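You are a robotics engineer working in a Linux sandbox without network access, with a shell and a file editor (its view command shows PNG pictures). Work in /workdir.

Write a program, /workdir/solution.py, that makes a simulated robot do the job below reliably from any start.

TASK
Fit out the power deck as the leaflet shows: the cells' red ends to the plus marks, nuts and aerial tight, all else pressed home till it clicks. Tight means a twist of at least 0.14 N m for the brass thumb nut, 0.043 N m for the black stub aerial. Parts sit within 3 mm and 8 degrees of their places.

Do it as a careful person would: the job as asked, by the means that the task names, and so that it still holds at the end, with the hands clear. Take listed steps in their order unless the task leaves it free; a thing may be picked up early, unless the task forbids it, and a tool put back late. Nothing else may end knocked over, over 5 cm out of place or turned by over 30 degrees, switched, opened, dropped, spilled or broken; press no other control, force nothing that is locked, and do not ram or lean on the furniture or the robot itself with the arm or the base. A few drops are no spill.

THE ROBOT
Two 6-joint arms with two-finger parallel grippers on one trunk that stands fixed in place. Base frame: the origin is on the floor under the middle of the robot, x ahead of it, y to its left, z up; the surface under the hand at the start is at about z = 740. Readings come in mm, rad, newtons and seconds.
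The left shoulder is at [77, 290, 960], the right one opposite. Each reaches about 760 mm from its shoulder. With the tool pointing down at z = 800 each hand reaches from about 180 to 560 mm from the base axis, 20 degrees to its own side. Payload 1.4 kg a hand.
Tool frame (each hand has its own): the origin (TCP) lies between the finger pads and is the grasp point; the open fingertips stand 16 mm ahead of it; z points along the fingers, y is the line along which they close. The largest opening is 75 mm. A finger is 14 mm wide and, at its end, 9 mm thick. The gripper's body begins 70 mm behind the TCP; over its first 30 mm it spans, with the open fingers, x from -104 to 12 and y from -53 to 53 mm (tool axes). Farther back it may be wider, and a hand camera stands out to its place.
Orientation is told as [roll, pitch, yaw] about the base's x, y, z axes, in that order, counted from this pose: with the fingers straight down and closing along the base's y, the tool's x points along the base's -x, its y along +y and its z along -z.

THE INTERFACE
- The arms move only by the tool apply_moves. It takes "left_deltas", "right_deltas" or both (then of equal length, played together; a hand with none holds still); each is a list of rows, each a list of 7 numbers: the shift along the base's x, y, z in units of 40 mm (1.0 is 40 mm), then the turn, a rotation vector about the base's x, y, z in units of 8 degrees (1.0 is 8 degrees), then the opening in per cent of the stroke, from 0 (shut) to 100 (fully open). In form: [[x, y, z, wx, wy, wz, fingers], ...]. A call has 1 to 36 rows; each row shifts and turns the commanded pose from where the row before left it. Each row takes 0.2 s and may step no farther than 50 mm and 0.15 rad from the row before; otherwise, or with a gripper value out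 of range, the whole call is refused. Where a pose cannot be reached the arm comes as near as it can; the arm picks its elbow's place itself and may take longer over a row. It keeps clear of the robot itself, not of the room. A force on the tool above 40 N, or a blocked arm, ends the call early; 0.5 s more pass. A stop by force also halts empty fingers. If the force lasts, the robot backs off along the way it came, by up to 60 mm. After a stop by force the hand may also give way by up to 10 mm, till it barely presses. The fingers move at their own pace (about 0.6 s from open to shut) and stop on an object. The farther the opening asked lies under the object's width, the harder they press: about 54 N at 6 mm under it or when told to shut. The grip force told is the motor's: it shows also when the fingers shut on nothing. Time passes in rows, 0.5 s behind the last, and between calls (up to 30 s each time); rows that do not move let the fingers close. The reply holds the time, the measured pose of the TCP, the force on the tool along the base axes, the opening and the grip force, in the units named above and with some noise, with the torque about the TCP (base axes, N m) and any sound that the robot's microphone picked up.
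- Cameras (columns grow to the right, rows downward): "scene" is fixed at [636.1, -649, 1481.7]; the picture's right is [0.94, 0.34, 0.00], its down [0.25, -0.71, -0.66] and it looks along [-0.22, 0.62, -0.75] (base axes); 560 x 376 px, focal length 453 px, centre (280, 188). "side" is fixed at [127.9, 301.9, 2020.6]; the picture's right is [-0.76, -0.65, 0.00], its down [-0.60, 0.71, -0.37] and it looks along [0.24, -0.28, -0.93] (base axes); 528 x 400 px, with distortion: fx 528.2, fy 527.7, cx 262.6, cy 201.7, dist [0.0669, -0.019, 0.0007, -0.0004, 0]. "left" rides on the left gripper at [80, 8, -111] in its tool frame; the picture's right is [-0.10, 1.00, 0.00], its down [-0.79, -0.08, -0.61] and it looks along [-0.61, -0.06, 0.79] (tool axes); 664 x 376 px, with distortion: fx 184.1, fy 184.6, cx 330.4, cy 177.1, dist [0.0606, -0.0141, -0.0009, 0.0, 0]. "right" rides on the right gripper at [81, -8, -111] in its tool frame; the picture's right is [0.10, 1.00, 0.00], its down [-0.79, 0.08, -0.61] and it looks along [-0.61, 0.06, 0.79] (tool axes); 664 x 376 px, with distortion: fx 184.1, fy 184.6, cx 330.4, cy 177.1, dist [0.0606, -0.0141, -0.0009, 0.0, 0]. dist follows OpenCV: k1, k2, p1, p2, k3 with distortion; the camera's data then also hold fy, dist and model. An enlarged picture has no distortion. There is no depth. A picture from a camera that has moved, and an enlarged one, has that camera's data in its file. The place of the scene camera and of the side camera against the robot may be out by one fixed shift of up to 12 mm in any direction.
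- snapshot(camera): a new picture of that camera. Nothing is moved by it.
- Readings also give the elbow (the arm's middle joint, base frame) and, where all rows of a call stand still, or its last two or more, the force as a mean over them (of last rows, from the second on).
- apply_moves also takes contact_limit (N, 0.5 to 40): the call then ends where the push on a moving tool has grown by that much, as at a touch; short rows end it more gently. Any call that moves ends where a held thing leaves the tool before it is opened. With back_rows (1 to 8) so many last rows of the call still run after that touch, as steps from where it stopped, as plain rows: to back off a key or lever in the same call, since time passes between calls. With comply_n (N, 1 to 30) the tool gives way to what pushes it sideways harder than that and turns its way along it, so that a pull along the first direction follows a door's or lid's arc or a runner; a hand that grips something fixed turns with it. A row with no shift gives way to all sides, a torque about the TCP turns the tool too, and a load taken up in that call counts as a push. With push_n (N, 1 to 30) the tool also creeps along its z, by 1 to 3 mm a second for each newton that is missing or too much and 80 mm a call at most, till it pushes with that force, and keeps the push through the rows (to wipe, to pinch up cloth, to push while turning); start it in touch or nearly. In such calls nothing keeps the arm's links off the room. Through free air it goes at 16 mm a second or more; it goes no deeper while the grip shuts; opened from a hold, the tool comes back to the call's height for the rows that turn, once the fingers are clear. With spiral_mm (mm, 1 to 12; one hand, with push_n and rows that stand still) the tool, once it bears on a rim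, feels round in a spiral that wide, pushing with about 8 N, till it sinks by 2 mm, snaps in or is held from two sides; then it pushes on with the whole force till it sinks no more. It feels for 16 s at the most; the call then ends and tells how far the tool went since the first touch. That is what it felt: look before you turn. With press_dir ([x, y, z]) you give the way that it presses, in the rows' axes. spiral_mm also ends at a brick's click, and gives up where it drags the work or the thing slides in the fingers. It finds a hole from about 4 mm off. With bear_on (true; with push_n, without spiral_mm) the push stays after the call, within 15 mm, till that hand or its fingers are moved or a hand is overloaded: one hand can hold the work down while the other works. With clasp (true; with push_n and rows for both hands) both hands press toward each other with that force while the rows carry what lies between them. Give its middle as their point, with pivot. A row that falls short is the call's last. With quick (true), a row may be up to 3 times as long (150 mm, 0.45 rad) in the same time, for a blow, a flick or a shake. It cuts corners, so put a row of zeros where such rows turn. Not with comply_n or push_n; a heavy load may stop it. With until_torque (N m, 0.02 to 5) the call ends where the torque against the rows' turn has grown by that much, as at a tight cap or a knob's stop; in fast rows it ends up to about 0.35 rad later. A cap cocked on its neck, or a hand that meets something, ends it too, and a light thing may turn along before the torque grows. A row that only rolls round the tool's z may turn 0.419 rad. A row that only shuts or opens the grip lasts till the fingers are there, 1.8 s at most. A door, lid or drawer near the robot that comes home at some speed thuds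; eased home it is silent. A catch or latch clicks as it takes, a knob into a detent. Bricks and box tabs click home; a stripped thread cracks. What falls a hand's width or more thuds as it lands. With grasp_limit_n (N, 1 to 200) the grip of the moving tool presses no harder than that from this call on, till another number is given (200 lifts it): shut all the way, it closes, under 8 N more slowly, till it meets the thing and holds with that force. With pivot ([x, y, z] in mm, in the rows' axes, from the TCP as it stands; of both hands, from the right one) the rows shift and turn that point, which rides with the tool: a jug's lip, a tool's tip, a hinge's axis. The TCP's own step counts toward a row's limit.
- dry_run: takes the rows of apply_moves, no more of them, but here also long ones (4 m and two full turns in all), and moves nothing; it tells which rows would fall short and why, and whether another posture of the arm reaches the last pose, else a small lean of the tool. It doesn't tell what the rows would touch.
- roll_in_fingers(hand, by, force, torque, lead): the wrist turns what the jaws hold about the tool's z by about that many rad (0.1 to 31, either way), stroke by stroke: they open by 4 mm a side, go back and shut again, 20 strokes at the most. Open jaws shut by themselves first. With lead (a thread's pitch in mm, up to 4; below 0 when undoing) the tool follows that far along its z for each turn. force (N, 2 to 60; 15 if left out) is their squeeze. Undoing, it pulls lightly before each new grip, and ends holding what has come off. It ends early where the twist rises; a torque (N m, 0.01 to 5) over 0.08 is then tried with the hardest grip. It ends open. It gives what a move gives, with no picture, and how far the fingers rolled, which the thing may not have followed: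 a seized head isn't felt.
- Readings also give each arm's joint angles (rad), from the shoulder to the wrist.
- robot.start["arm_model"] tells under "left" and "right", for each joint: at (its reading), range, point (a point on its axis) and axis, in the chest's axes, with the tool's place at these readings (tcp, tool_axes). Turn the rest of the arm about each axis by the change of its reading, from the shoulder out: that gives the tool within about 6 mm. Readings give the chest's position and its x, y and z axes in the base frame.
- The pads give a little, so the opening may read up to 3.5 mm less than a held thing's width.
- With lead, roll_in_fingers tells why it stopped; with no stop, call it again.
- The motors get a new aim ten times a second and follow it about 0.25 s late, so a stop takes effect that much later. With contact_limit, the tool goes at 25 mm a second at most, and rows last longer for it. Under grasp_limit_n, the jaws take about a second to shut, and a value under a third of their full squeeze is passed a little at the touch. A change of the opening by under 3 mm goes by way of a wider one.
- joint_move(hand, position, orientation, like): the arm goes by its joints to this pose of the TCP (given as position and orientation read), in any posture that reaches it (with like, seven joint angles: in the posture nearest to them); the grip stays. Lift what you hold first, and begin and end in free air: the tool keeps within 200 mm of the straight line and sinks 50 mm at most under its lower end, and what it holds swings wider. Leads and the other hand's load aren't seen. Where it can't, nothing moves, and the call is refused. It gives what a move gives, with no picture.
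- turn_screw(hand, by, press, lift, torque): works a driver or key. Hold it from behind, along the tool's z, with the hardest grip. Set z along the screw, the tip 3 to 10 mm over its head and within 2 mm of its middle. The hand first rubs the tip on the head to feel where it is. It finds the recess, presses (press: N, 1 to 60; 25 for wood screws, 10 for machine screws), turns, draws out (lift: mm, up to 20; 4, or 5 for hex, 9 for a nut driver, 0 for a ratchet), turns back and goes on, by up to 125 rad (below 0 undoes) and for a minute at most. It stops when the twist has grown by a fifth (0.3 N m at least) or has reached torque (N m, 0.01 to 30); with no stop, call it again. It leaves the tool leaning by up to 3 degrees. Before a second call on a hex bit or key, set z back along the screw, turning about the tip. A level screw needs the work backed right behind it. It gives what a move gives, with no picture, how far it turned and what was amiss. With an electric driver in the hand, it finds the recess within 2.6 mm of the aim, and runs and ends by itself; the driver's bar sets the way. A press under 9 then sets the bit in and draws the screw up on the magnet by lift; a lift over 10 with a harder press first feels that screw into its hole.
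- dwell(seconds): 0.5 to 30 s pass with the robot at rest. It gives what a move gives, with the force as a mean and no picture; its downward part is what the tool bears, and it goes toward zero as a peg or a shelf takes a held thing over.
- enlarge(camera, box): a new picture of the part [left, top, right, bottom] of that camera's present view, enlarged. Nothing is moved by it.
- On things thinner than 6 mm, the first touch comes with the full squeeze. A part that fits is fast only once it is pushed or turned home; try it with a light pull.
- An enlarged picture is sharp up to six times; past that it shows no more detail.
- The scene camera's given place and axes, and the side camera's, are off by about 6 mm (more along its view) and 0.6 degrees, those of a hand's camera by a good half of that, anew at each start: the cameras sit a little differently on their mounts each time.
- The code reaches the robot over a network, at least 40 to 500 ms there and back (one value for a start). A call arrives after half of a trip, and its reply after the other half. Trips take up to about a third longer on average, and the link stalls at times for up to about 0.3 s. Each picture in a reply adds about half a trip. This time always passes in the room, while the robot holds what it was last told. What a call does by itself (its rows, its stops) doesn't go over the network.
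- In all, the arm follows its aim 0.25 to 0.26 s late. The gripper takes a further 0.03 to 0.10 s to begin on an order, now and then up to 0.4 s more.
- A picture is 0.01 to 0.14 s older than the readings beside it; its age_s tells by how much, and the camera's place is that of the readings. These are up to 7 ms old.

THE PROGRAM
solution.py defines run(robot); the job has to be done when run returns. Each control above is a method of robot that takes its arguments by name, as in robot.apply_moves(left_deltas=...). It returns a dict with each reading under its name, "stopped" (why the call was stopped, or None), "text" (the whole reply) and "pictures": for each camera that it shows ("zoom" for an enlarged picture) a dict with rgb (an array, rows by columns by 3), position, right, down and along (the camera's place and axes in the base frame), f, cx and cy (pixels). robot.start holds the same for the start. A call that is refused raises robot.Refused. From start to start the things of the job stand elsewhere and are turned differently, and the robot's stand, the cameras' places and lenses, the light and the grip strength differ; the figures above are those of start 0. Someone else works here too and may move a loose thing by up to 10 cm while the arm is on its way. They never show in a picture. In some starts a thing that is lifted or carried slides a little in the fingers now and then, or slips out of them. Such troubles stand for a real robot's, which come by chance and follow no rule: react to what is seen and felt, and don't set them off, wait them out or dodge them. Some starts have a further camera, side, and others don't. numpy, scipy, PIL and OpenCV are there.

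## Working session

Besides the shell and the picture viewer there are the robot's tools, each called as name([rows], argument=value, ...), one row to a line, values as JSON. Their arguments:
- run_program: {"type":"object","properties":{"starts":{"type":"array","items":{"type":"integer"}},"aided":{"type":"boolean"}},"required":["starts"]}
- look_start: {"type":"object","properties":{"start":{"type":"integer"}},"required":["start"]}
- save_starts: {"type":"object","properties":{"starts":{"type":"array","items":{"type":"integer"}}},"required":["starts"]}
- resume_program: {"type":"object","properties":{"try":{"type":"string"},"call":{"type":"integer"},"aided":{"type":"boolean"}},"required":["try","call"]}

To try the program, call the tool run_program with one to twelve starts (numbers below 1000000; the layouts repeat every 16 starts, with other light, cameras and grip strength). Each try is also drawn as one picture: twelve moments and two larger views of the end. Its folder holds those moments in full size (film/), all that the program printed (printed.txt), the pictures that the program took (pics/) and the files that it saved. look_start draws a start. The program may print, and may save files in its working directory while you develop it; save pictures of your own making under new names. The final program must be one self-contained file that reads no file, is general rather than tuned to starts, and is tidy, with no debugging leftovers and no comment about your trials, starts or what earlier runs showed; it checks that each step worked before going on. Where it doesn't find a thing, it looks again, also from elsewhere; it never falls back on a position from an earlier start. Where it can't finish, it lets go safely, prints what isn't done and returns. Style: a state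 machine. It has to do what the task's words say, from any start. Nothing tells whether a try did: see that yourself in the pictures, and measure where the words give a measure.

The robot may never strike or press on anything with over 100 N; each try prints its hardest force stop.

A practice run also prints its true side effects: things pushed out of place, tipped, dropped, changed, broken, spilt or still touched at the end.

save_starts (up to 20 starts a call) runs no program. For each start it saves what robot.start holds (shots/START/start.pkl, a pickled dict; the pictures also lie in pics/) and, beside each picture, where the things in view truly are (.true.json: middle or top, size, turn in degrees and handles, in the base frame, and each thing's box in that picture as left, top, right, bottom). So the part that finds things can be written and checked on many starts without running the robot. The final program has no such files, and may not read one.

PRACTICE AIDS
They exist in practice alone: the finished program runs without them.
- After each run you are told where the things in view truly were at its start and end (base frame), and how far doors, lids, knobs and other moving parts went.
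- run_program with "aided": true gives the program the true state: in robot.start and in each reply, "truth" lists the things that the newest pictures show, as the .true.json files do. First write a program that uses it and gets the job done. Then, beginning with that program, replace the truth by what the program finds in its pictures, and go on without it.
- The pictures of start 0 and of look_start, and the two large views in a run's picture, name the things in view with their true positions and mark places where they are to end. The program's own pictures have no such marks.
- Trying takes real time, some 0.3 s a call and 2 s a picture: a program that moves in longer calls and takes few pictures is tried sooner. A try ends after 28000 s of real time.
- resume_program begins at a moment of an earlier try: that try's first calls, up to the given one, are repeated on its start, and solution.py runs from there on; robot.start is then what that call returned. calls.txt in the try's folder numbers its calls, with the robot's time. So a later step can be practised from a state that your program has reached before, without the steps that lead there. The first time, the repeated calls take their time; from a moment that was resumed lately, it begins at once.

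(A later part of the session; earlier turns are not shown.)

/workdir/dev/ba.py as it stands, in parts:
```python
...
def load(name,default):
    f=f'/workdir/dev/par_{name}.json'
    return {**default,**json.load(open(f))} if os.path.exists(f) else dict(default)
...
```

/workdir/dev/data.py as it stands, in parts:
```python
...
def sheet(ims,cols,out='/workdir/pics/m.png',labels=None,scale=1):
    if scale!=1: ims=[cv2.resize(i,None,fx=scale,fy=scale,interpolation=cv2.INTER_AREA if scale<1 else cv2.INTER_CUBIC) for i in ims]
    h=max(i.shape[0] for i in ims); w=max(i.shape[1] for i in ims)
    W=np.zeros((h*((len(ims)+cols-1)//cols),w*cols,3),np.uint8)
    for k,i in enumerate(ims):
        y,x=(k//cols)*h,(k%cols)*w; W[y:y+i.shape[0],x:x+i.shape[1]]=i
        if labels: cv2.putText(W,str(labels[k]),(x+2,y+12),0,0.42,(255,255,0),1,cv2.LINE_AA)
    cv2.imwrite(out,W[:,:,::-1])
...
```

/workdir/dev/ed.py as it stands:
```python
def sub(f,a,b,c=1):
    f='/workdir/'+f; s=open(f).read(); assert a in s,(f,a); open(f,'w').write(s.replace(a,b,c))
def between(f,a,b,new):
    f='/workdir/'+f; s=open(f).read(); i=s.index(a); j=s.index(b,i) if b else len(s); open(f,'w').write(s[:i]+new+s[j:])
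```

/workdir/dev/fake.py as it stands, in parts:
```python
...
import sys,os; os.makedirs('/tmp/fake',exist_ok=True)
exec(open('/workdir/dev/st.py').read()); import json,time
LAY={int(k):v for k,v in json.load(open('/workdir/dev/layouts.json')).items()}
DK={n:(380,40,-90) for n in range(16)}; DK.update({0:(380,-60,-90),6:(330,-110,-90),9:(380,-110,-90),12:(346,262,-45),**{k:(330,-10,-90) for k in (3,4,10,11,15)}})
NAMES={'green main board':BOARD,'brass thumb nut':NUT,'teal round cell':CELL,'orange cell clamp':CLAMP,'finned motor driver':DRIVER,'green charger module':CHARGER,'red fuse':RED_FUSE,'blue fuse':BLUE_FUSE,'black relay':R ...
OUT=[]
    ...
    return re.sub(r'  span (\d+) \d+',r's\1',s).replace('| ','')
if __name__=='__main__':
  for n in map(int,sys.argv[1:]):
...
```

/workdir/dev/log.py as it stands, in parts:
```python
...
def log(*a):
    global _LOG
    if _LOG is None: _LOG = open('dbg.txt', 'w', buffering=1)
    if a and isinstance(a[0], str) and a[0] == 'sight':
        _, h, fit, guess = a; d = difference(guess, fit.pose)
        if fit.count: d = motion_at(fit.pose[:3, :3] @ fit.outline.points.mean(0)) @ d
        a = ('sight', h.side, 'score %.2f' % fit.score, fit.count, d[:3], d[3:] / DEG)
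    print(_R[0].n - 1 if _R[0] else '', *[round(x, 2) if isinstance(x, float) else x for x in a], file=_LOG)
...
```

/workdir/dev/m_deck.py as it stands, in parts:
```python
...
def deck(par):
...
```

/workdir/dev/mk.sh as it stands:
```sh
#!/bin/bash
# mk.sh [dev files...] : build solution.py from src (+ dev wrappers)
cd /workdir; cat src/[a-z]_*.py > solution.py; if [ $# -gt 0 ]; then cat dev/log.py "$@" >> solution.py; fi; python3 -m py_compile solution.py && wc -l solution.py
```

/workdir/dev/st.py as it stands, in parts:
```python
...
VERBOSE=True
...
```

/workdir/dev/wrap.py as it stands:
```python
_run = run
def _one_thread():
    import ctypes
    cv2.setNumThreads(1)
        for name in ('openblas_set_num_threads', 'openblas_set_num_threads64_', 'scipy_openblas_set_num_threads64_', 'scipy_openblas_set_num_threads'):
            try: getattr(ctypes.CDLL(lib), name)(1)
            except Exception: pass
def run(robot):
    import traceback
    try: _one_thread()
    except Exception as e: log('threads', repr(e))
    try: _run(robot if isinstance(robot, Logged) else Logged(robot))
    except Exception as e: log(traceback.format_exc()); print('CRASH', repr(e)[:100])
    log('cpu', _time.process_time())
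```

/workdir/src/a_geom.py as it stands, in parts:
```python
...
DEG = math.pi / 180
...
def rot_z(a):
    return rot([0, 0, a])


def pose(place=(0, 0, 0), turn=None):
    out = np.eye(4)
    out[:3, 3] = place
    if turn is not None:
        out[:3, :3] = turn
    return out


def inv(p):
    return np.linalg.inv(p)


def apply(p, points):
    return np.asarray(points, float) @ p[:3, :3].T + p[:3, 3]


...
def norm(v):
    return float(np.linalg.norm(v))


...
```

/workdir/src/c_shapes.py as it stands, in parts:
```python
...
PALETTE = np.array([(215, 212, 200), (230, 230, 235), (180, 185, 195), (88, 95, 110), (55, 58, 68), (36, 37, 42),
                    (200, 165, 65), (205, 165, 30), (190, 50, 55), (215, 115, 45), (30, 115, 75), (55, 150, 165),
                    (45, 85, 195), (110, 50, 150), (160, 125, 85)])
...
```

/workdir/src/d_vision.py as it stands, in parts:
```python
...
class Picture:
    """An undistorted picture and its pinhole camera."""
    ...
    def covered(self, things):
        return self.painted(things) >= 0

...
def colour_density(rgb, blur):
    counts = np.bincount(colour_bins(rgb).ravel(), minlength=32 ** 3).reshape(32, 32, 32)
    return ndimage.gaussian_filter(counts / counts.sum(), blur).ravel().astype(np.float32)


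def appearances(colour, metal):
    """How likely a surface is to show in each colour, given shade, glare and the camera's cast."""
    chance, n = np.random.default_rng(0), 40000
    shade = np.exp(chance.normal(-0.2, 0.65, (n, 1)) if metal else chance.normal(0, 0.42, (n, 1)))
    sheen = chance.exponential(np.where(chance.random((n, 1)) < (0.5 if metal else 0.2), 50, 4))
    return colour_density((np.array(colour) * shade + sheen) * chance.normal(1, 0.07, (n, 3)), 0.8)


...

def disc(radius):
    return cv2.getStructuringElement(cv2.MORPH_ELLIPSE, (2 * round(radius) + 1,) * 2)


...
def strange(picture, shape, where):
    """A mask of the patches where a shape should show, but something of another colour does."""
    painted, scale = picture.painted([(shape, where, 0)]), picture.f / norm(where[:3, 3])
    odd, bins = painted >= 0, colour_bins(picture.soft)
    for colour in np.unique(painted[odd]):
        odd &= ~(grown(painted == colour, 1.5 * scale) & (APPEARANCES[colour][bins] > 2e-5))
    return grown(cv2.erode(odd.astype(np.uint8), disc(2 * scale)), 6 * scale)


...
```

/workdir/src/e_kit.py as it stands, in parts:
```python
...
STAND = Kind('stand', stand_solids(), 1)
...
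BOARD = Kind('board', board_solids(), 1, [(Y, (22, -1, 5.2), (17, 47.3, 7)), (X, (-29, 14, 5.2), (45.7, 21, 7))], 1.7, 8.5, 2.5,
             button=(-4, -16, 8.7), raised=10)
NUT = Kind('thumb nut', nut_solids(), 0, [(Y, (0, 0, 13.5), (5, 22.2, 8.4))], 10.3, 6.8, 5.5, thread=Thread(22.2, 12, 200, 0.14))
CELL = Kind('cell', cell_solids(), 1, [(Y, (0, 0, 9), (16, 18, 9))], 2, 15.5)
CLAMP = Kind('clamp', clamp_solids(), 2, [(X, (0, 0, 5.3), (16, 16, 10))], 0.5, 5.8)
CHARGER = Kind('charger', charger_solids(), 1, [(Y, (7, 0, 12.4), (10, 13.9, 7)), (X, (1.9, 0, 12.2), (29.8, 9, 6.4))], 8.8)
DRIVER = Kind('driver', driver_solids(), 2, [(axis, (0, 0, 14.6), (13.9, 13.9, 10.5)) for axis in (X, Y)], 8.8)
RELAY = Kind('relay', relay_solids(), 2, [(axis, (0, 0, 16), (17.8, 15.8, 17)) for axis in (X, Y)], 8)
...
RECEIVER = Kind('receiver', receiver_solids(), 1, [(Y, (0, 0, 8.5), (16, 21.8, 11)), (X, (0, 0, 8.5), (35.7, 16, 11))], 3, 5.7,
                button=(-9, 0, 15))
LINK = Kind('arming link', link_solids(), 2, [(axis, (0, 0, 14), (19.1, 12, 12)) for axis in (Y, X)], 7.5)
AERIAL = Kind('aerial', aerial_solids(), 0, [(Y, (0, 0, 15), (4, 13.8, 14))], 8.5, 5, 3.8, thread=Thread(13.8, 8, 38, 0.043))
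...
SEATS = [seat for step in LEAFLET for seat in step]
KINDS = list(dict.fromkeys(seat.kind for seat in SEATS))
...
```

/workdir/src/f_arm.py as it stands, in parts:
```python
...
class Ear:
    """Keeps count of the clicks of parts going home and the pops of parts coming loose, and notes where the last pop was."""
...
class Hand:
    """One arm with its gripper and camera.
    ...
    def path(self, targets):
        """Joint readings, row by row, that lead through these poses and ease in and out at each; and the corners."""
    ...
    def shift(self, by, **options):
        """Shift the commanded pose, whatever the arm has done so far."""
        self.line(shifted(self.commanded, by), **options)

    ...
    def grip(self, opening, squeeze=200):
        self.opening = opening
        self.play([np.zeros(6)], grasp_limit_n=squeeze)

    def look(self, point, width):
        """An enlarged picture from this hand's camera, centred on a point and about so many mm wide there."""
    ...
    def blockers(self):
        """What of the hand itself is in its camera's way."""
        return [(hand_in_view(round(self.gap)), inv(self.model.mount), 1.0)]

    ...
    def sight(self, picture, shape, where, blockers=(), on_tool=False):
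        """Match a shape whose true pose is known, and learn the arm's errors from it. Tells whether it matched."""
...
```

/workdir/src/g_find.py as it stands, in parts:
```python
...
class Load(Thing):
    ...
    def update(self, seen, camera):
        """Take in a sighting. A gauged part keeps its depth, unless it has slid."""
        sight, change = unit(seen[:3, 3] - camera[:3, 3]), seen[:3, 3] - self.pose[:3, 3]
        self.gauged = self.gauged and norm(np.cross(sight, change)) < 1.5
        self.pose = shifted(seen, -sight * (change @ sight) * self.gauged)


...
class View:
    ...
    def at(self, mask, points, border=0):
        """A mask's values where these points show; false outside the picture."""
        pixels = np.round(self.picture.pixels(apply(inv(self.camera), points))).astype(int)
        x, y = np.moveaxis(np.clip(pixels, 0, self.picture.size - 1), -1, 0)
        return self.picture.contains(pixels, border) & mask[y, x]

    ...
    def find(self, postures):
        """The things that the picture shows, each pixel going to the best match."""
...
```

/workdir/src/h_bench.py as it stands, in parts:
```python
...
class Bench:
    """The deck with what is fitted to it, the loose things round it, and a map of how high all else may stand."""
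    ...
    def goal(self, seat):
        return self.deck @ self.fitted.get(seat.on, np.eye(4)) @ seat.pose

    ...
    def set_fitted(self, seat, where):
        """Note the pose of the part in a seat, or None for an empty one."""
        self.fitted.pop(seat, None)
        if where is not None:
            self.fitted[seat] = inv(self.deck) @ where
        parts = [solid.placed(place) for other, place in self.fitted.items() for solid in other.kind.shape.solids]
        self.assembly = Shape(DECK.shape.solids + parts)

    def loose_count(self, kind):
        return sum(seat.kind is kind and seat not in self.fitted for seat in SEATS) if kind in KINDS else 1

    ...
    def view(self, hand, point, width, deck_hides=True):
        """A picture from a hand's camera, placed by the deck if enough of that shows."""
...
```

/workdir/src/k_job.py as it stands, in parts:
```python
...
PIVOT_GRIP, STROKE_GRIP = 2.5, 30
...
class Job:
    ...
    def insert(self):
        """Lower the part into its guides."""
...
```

```bash
cd /workdir && cat > dev/ob.py <<'EOF'
# detection check on saved survey pictures: python3 dev/ob.py part nparts
exec(open('/workdir/dev/st.py').read()); VERBOSE=False; cv2.setNumThreads(1)
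NAMES={'green main board':BOARD,'brass thumb nut':NUT,'teal round cell':CELL,'orange cell clamp':CLAMP,'finned motor driver':DRIVER,'green charger module':CHARGER,'red fuse':RED_FUSE,'blue fuse':BLUE_FUSE,'black relay':RELAY,'grey radio receiver':RECEIVER,'black stub aerial':AERIAL,'yellow arming link':LINK}
OBS=pickle.load(open('/workdir/dev/obs018.pkl','rb'))
class R: pass
def setup(o):
    r=R(); r.start=pickle.load(open(f"/workdir/shots/{o['start']}/start.pkl",'rb')); h=Hand(r,o['side'],Ear())
    h.model.errors,h.model.covariance,h.model.sightings,h.model.told_mount=o['errors'].copy(),o['cov'],[],o['told']; h.q,h.sense,h.gap,h.balance=o['q'],o['sense'],o['gap'],o['balance']
    h.model.learn=lambda *a:None
    m=dict(o['meta']); m['rgb']=cv2.imread(o['pic'])[:,:,::-1].copy(); p=Picture(m,h.balance); h.look=lambda *a:p
    b=Bench(o['deck'])
    for name,where in o['fitted']:
        s=min((s for s in SEATS if s.kind.name==name),key=lambda s:norm((inv(b.deck)@b.goal(s)-where)[:3,3])); b.set_fitted(s,b.deck@where)
    return b,h
if __name__=='__main__':
  part,n=map(int,sys.argv[1:3]); res=[]
  for i,o in list(enumerate(OBS))[part::n]:
    b,h=setup(o); t0=_time.time(); view=b.view(h,None,0); free0=~view.picture.covered(h.blockers()+[(b.assembly,inv(h.camera)@b.deck,1.0)])
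    found=view.find([(k,k.usual) for k in (*KINDS,STAND) if b.loose_count(k)]); dt=_time.time()-t0
    tr=[(NAMES[t['name']],np.array(t['centre']),t) for t in o['truth'] if t['name'] in NAMES]
    near=lambda f,K,c: f.kind is K and norm((f.middle-c)[:2])<16+.03*norm(c-b.deck[:3,3])
    miss=[(K.name,round(max([f.quality for f in found if near(f,K,c)],default=0),2),t.get('tilt')) for K,c,t in tr if view.at(free0,c+np.array([[0,0,0],[20,0,0],[-20,0,0],[0,20,0],[0,-20,0]]),25).all() and b.loose_count(K)]
    false=[(f.kind.name,round(float(f.quality),2)) for f in found if f.kind is not STAND and f.quality>.4 and not any(near(f,K,c) for K,c,t in tr)]
    res.append((i,o['run'],o['k'],miss,false,int((view.free&~free0).sum()),dt))
  pickle.dump(res,open(f'/tmp/ob{part}.pkl','wb'))
EOF
cat > /tmp/obr.py <<'EOF'
import pickle,numpy as np,collections,sys
R=sum((pickle.load(open(f'/tmp/ob{p}.pkl','rb')) for p in sys.argv[1:]),[])
Q=collections.defaultdict(list)
for r in R:
    for k,q,t in r[3]: Q[k].append(q)
for k,v in Q.items(): v=np.array(v); print(k,len(v),'sure %.2f'%(v>.55).mean(),'median %.2f'%np.median(v),'zero',(v==0).sum())
print('misses',[(r[0],k,float(q),t) for r in R for k,q,t in r[3] if q<=.55])
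print('false',[(r[0],r[4]) for r in R if r[4]])
print('strange',[(r[0],r[5]) for r in R if r[5]>0][:60], np.mean([r[6] for r in R]))
EOF
export OPENBLAS_NUM_THREADS=1; (timeout 560 python3 dev/ob.py 0 4 & timeout 560 python3 dev/ob.py 1 4; wait); python3 /tmp/obr.py 0 1
```

```text
driver 25 sure 0.68 median 0.69 zero 6
receiver 15 sure 0.87 median 0.83 zero 2
relay 15 sure 0.80 median 0.91 zero 3
thumb nut 35 sure 0.69 median 0.84 zero 11
cell 21 sure 0.76 median 0.74 zero 5
board 10 sure 0.50 median 0.54 zero 3
blue fuse 18 sure 0.78 median 0.92 zero 3
aerial 11 sure 0.73 median 0.76 zero 3
arming link 13 sure 0.85 median 0.83 zero 2
charger 9 sure 0.56 median 0.80 zero 4
clamp 8 sure 0.62 median 0.67 zero 3
red fuse 18 sure 0.61 median 0.85 zero 7
misses [(8, 'relay', 0.0, 0), (12, 'thumb nut', 0.0, 0), (16, 'board', 0.51, 0), (80, 'board', 0.0, 0), (120, 'arming link', 0.0, 0), (124, 'thumb nut', 0.0, 59), (124, 'driver', 0.0, 0), (136, 'driver', 0.0, 0), (264, 'red fuse', 0.0, 90), (268, 'cell', 0.0, 0), (268, 'clamp', 0.0, 0), (268, 'aerial', 0.0, 0), (276, 'charger', 0.0, 0), (276, 'aerial', 0.0, 0), (288, 'charger', 0.0, 0), (296, 'thumb nut', 0.0, 0), (296, 'receiver', 0.0, 0), (300, 'board', 0.0, 0), (300, 'thumb nut', 0.0, 0), (300, 'clamp', 0.0, 0), (300, 'red fuse', 0.0, 90), (304, 'thumb nut', 0.0, 0), (304, 'cell', 0.0, 0), (304, 'driver', 0.0, 0), (304, 'red fuse', 0.0, 90), (308, 'thumb nut', 0.0, 0), (308, 'blue fuse', 0.0, 90), (312, 'red fuse', 0.0, 90), (320, 'thumb nut', 0.0, 0), (320, 'red fuse', 0.0, 90), (328, 'cell', 0.0, 0), (328, 'aerial', 0.0, 0), (332, 'thumb nut', 0.0, 0), (332, 'red fuse', 0.0, 90), (1, 'arming link', 0.0, 0), (5, 'board', 0.39, 0), (13, 'driver', 0.49, 0), (97, 'driver', 0.47, 0), (109, 'charger', 0.0, 1), (125, 'thumb nut',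 0.0, 59), (141, 'driver', 0.0, 0), (141, 'relay', 0.0, 0), (201, 'blue fuse', 0.45, 90), (261, 'thumb nut', 0.0, 0), (261, 'receiver', 0.0, 0), (265, 'driver', 0.0, 0), (269, 'cell', 0.0, 0), (269, 'red fuse', 0.0, 90), (273, 'thumb nut', 0.0, 0), (281, 'blue fuse', 0.0, 90), (289, 'driver', 0.0, 0), (289, 'charger', 0.0, 0), (297, 'board', 0.0, 0), (297, 'clamp', 0.0, 0), (305, 'cell', 0.0, 0), (305, 'relay', 0.0, 0), (309, 'blue fuse', 0.0, 180)]
false [(4, [('blue fuse', 0.84), ('relay', 0.47)]), (8, [('relay', 0.9)]), (12, [('thumb nut', 1.0), ('red fuse', 0.98)]), (72, [('relay', 0.5)]), (96, [('receiver', 0.56), ('receiver', 0.45), ('relay', 0.4)]), (120, [('red fuse', 0.83), ('arming link', 0.8)]), (124, [('driver', 0.84), ('thumb nut', 0.56)]), (132, [('arming link', 0.84), ('aerial', 0.5)]), (136, [('driver', 0.58), ('receiver', 0.4)]), (140, [('relay', 0.78), ('charger', 0.43)]), (160, [('relay', 0.71), ('receiver', 0.69), ('receiver', 0.4)]), (172, [('receiver', 0.41)]), (200, [('relay', 0.44)]), (260, [('thumb nut', 0.9), ('arming link', 0.85)]), (264, [('red fuse', 0.99)]), (268, [('clamp', 0.97), ('cell', 0.95), ('aerial', 0.86), ('cell', 0.54)]), (272, [('red fuse', 1.0), ('driver', 0.49)]), (276, [('aerial', 0.91), ('charger', 0.91), ('relay', 0.87), ('driver', 0.8)]), (284, [('receiver', 0.91), ('thumb nut', 0.55)]), (288, [('charger', 1.0), ('arming link', 0.85), ('aerial', 0.48)]), (296, [('thumb nut', 1.0), ('receiver', 0.94), ('thumb nut', 0.85)]), (300, [('clamp', 1.0), ('thumb nut', 0.92), ('red fuse', 0.91), ('board', 0.69), ('relay', 0.65)]), (304, [('thumb nut', 0.96), ('red fuse', 0.87), ('driver', 0.59), ('cell', 0.83), ('relay', 0.5)]), (308, [('thumb nut', 0.97), ('blue fuse', 0.94), ('receiver', 0.84)]), (312, [('red fuse', 0.92), ('thumb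 nut', 0.48)]), (320, [('red fuse', 0.95), ('thumb nut', 0.92)]), (328, [('aerial', 0.72), ('cell', 0.57)]), (332, [('red fuse', 0.97), ('thumb nut', 0.92)]), (1, [('arming link', 0.95), ('charger', 0.9), ('blue fuse', 0.8), ('clamp', 0.66)]), (141, [('relay', 0.99), ('driver', 0.73)]), (161, [('relay', 0.41)]), (233, [('relay', 0.42)]), (237, [('relay', 0.44)]), (245, [('relay', 0.47)]), (261, [('thumb nut', 1.0), ('receiver', 0.84), ('blue fuse', 0.7)]), (265, [('driver', 0.72), ('receiver', 0.42)]), (269, [('red fuse', 1.0), ('cell', 0.98)]), (273, [('receiver', 0.94), ('thumb nut', 0.89), ('arming link', 0.84), ('receiver', 0.57)]), (281, [('blue fuse', 0.92)]), (289, [('relay', 0.98), ('charger', 0.88), ('driver', 0.58), ('driver', 0.43)]), (293, [('driver', 0.65)]), (297, [('clamp', 0.88), ('driver', 0.78), ('board', 0.62), ('cell', 0.85)]), (301, [('receiver', 0.79)]), (305, [('relay', 0.88), ('driver', 0.81), ('cell', 0.85), ('relay', 0.41)]), (309, [('thumb nut', 0.88), ('cell', 0.9)]), (317, [('arming link', 0.73), ('relay', 0.4)]), (325, [('cell', 0.54)])]
strange [(4, 494), (72, 687), (76, 604), (96, 9352), (108, 2821), (120, 288), (132, 1503), (140, 19782), (160, 4907), (172, 5312), (200, 12878), (228, 248), (232, 1756), (272, 1424), (284, 2030), (296, 2460), (316, 339), (1, 298), (41, 5691), (61, 396), (89, 287), (109, 27004), (141, 760), (161, 528), (205, 1254), (237, 998), (269, 375), (273, 2293), (289, 654), (309, 5155)] 3.0276751803780746
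```

```bash
cd /workdir && python3 - <<'EOF'
import sys; sys.path.insert(0,'/workdir/dev')
from ed import *
sub('dev/ob.py',"tr=[(NAMES[t['name']],np.array(t['centre']),t)","x,y,a=DK[o['start']]; T=b.deck@inv(pose([x,y,749],rot_z(a*DEG))); tr=[(NAMES[t['name']],apply(T,t['centre']),t)")
sub('dev/ob.py',"class R: pass","DK={n:(380,40,-90) for n in range(16)}; DK.update({0:(380,-60,-90),6:(330,-110,-90),9:(380,-110,-90),12:(346,262,-45),**{k:(330,-10,-90) for k in (3,4,10,11,15)}})\nclass R: pass")
sub('dev/ob.py',"false=[(f.kind.name,round(float(f.quality),2))","false=[(f.kind.name,round(float(f.quality),2),apply(inv(b.deck),f.middle)[:2].astype(int).tolist())")
sub('dev/ob.py',"f.quality>.4 and","f.quality>.5 and")
EOF
export OPENBLAS_NUM_THREADS=1; (timeout 560 python3 dev/ob.py 0 4 & timeout 560 python3 dev/ob.py 1 4; wait); python3 /tmp/obr.py 0 1 | grep -v ^strange
```

```text
driver 26 sure 0.92 median 0.72 zero 0
receiver 21 sure 1.00 median 0.86 zero 0
relay 17 sure 1.00 median 0.93 zero 0
thumb nut 37 sure 0.97 median 0.90 zero 0
cell 23 sure 1.00 median 0.86 zero 0
red fuse 19 sure 1.00 median 0.97 zero 0
arming link 16 sure 1.00 median 0.85 zero 0
blue fuse 19 sure 0.89 median 0.93 zero 1
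aerial 11 sure 1.00 median 0.88 zero 0
charger 10 sure 0.90 median 0.88 zero 1
board 9 sure 0.78 median 0.62 zero 1
clamp 10 sure 0.90 median 0.91 zero 1
misses [(80, 'board', 0.0, 0), (5, 'board', 0.39, 0), (13, 'driver', 0.49, 0), (97, 'driver', 0.47, 0), (109, 'charger', 0.0, 1), (125, 'thumb nut', 0.4, 59), (201, 'blue fuse', 0.45, 90), (265, 'clamp', 0.0, 0), (309, 'blue fuse', 0.0, 180)]
false [(96, [('receiver', 0.56, [55, 31])]), (140, [('relay', 0.78, [68, 1])]), (160, [('relay', 0.71, [67, 2]), ('receiver', 0.69, [6, 0])]), (273, [('receiver', 0.57, [13, -1])])]
```

```bash
cd /workdir && cat > /tmp/v.py <<'EOF'
import sys; a=sys.argv[1:]; __name__='x'
exec(open('/workdir/dev/ob.py').read())
ims=[]
for i in map(int,a):
    o=OBS[i]; b,h=setup(o); view=b.view(h,None,0); free0=~view.picture.covered(h.blockers()+[(b.assembly,inv(h.camera)@b.deck,1.0)])
    im=view.picture.rgb.clip(0,255).astype(np.uint8).copy(); m=(view.free&~free0).astype(np.uint8)
    cv2.drawContours(im,cv2.findContours(m,cv2.RETR_LIST,cv2.CHAIN_APPROX_SIMPLE)[0],-1,(255,0,255),1); ims.append(im); print(i,o['run'],o['k'],[n for n,_ in o['fitted']])
sheet(ims,2,labels=a,scale=.8)
EOF
python3 /tmp/v.py 96 140 160 273 109 200
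```

```text
96 018_start68 452 ['board', 'clamp', 'charger', 'driver', 'driver']
140 018_start70 538 ['board', 'thumb nut', 'thumb nut', 'receiver', 'arming link']
160 018_start72 231 ['board', 'clamp', 'charger', 'driver']
273 018_start77 272 ['board', 'cell', 'cell', 'clamp']
109 018_start69 430 ['board']
200 018_start73 149 ['board', 'clamp']
```

View /workdir/pics/m.png

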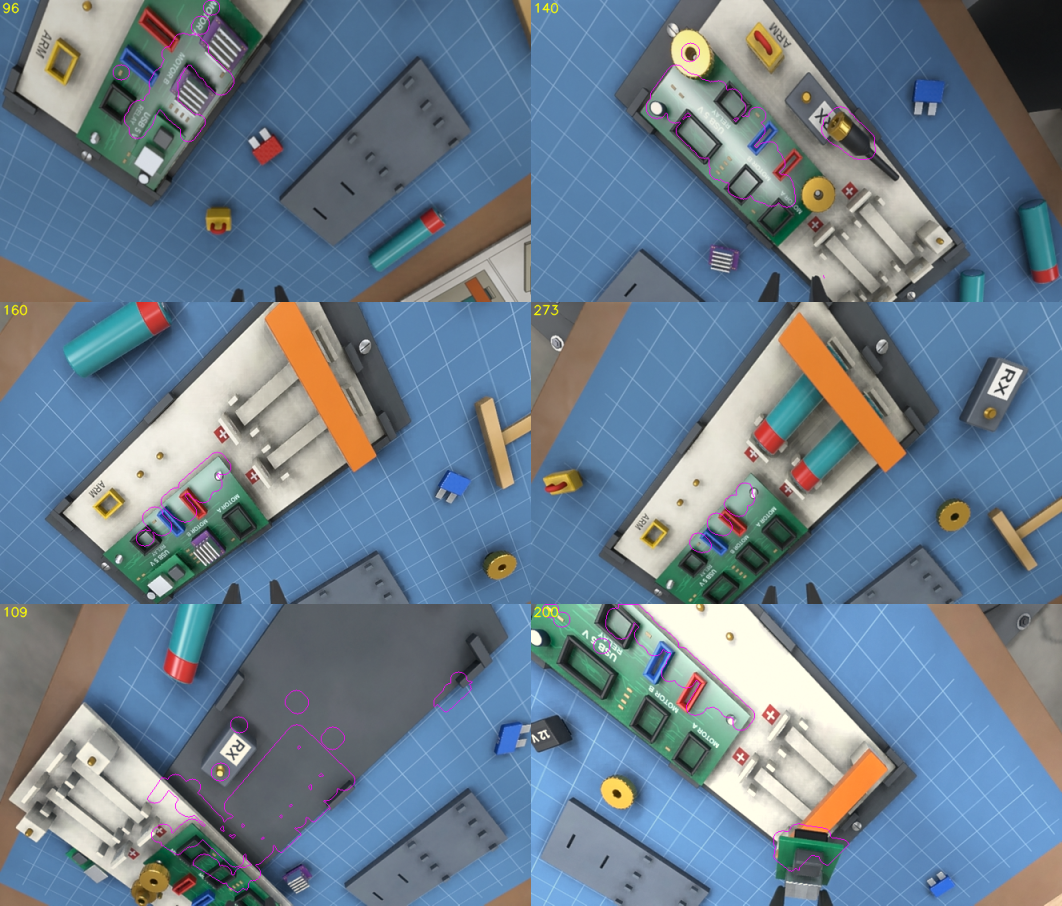

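```bash
cd /workdir && cat > /tmp/e1.py <<'EOF'
import sys; sys.path.insert(0,'/workdir/dev')
from ed import *
between('src/d_vision.py','def appearances(','def disc(','''def appearances(colour, metal, glare=0.2, glare_level=50):
    """How likely a surface is to show in each colour, given shade, a share of glare and the camera's cast."""
    chance, n = np.random.default_rng(0), 40000
    shade = np.exp(chance.normal(-0.2, 0.65, (n, 1)) if metal else chance.normal(0, 0.42, (n, 1)))
    sheen = chance.exponential(np.where(chance.random((n, 1)) < (0.5 if metal else glare), glare_level, 4))
    return colour_density((np.array(colour) * shade + sheen) * chance.normal(1, 0.07, (n, 3)), 0.8)


APPEARANCES = np.array([appearances(colour, k in (BRASS, STEEL)) for k, colour in enumerate(PALETTE)])
POSSIBLE = (APPEARANCES > 2e-5) | (np.array([appearances(colour, False, 1.0, 90) for colour in PALETTE]) > 1e-5)


''')
sub('src/d_vision.py','(APPEARANCES[colour][bins] > 2e-5)','POSSIBLE[colour][bins]')
EOF
python3 /tmp/e1.py; cat > /tmp/s.py <<'EOF'
__name__='x'
exec(open('/workdir/dev/ob.py').read())
out=[]
for i,o in list(enumerate(OBS)):
    b,h=setup(o); p=h.look(); h.sight(p,b.assembly,b.deck,h.blockers()); m=strange(p,b.assembly,inv(h.camera)@b.deck)&~p.covered(h.blockers())
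    if m.sum()>600: out.append((i,int(m.sum())))
print(out)
EOF
OPENBLAS_NUM_THREADS=1 timeout 570 python3 /tmp/s.py
```

```text
[(6, 905), (41, 4553), (58, 2299), (108, 863), (109, 13342), (110, 13571), (140, 3341), (141, 760), (200, 4044), (205, 1254), (211, 914), (272, 1366), (286, 3261), (287, 2205), (295, 2246), (296, 1874), (309, 1218), (310, 3641), (319, 3392), (323, 706)]
```

```bash
cd /workdir && sed -i 's/sheet(ims,2,labels=a,scale=.8)/sheet(ims,3,labels=a,scale=.6)/' /tmp/v.py && python3 /tmp/v.py 41 58 205 272 286 295 310 319 6 > /dev/null
```

```text
(no output)
```

View /workdir/pics/m.png

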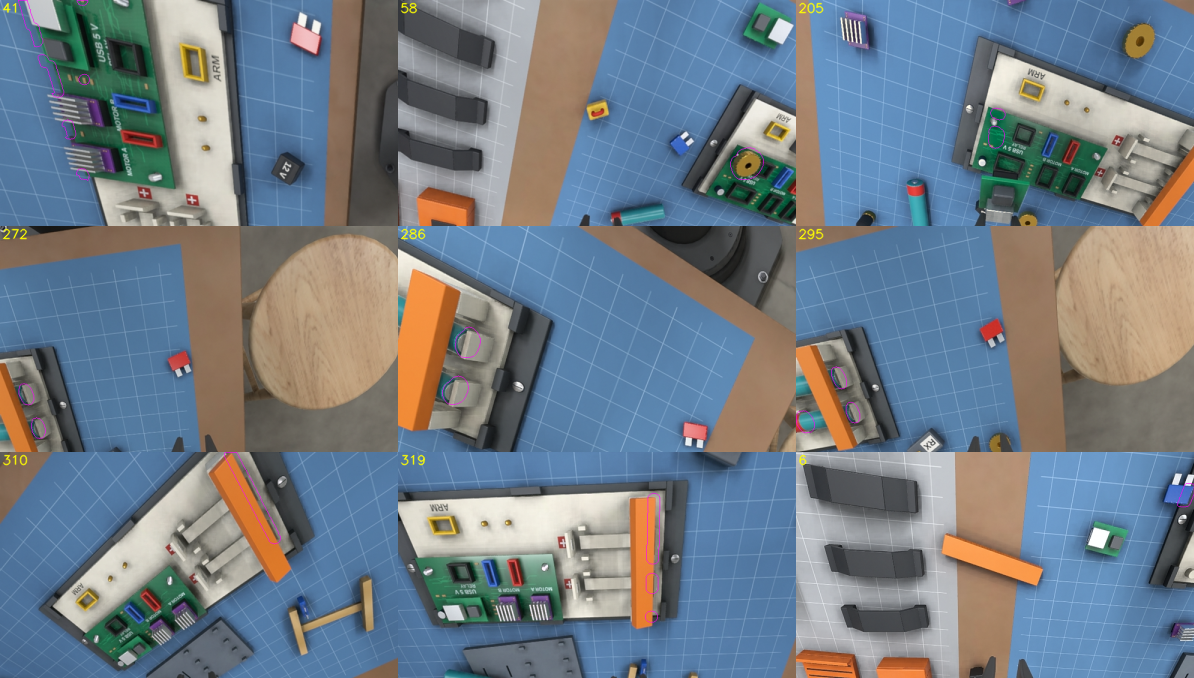

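```bash
cd /workdir && grep -n "variant" runs/018_start64/dbg.txt | head -1; cat > dev/t3.py <<'EOF'
# experiment: subsets and variants by start number, skip a part on failure, time limit
import re as _re
exec(open('/workdir/dev/variants.py').read()) if False else None
def setup(self, robot):
    global START, T0, ONLY, SKIPPED, LIMIT, TRIES
    START=int(_re.findall(r'start(\d+)',_os.getcwd())[-1]) if 'start' in _os.getcwd() else int(_re.findall(r'(\d+)',_os.getcwd())[-1])
    T0=_time.time(); SKIPPED=[]; ONLY=KINDS; LIMIT=3300; TRIES=6
    variant(START); log('variant',START,_os.getcwd(),[k.name for k in ONLY],PIVOT_GRIP,AERIAL.thread.starting_grip)
Job.setup=setup
Job.empty_seats=property(lambda j:[s for s in SEATS if (not j.bench or s not in j.bench.fitted) and s.kind in ONLY and s not in SKIPPED and _time.time()-T0<LIMIT])
def give_up(self,why):
    log('GIVE UP',why); print('skip:',why)
    if self.part is None or len(SKIPPED)>4: return None
    for h in self.hands:
        if h.held: h.held=None; h.grip(h.gap+8); h.shift([0,0,30])
    SKIPPED.append(self.part.seats[0]); self.part=self.move=None; self.troubles=0
    return self.choose
Job.give_up=give_up
def _limited(f,test):
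    def g(self):
        if test(self.part) or _time.time()-T0>LIMIT+200: return self.give_up('many tries')
        return f(self)
    g.__name__=f.__name__; return g
Job.plan=_limited(Job.plan,lambda p:p.tries>TRIES); Job.replan=_limited(Job.replan,lambda p:p.tries>TRIES+1); Job.search=_limited(Job.search,lambda p:p.searches>1)
_calibrate=Job.calibrate
def calibrate(self):
    state=_calibrate(self)
    if self.sought: self.sought={k:n for k,n in self.sought.items() if k in ONLY}
    return state
Job.calibrate=calibrate
EOF
sed -i '3d' dev/t3.py; cat > dev/var.py <<'EOF'
def variant(n):
    global ONLY, PIVOT_GRIP, LIMIT
    LIMIT=1500
    if n in (81,83,85,88): ONLY=(BOARD,BLUE_FUSE,RED_FUSE); PIVOT_GRIP={81:2.5,83:1.5,85:4,88:2.5}[n]
    else: ONLY=(BOARD,NUT,RECEIVER,AERIAL) if n in (80,82) else (RECEIVER,LINK,AERIAL); AERIAL.thread.starting_grip={80:8,82:4,86:8,92:20}[n]
EOF
dev/mk.sh dev/x_run.py dev/t3.py dev/var.py dev/wrap.py
```

```text
1:0 variant 0 /workdir/runs/018_start64 8 50
2752 solution.py
```

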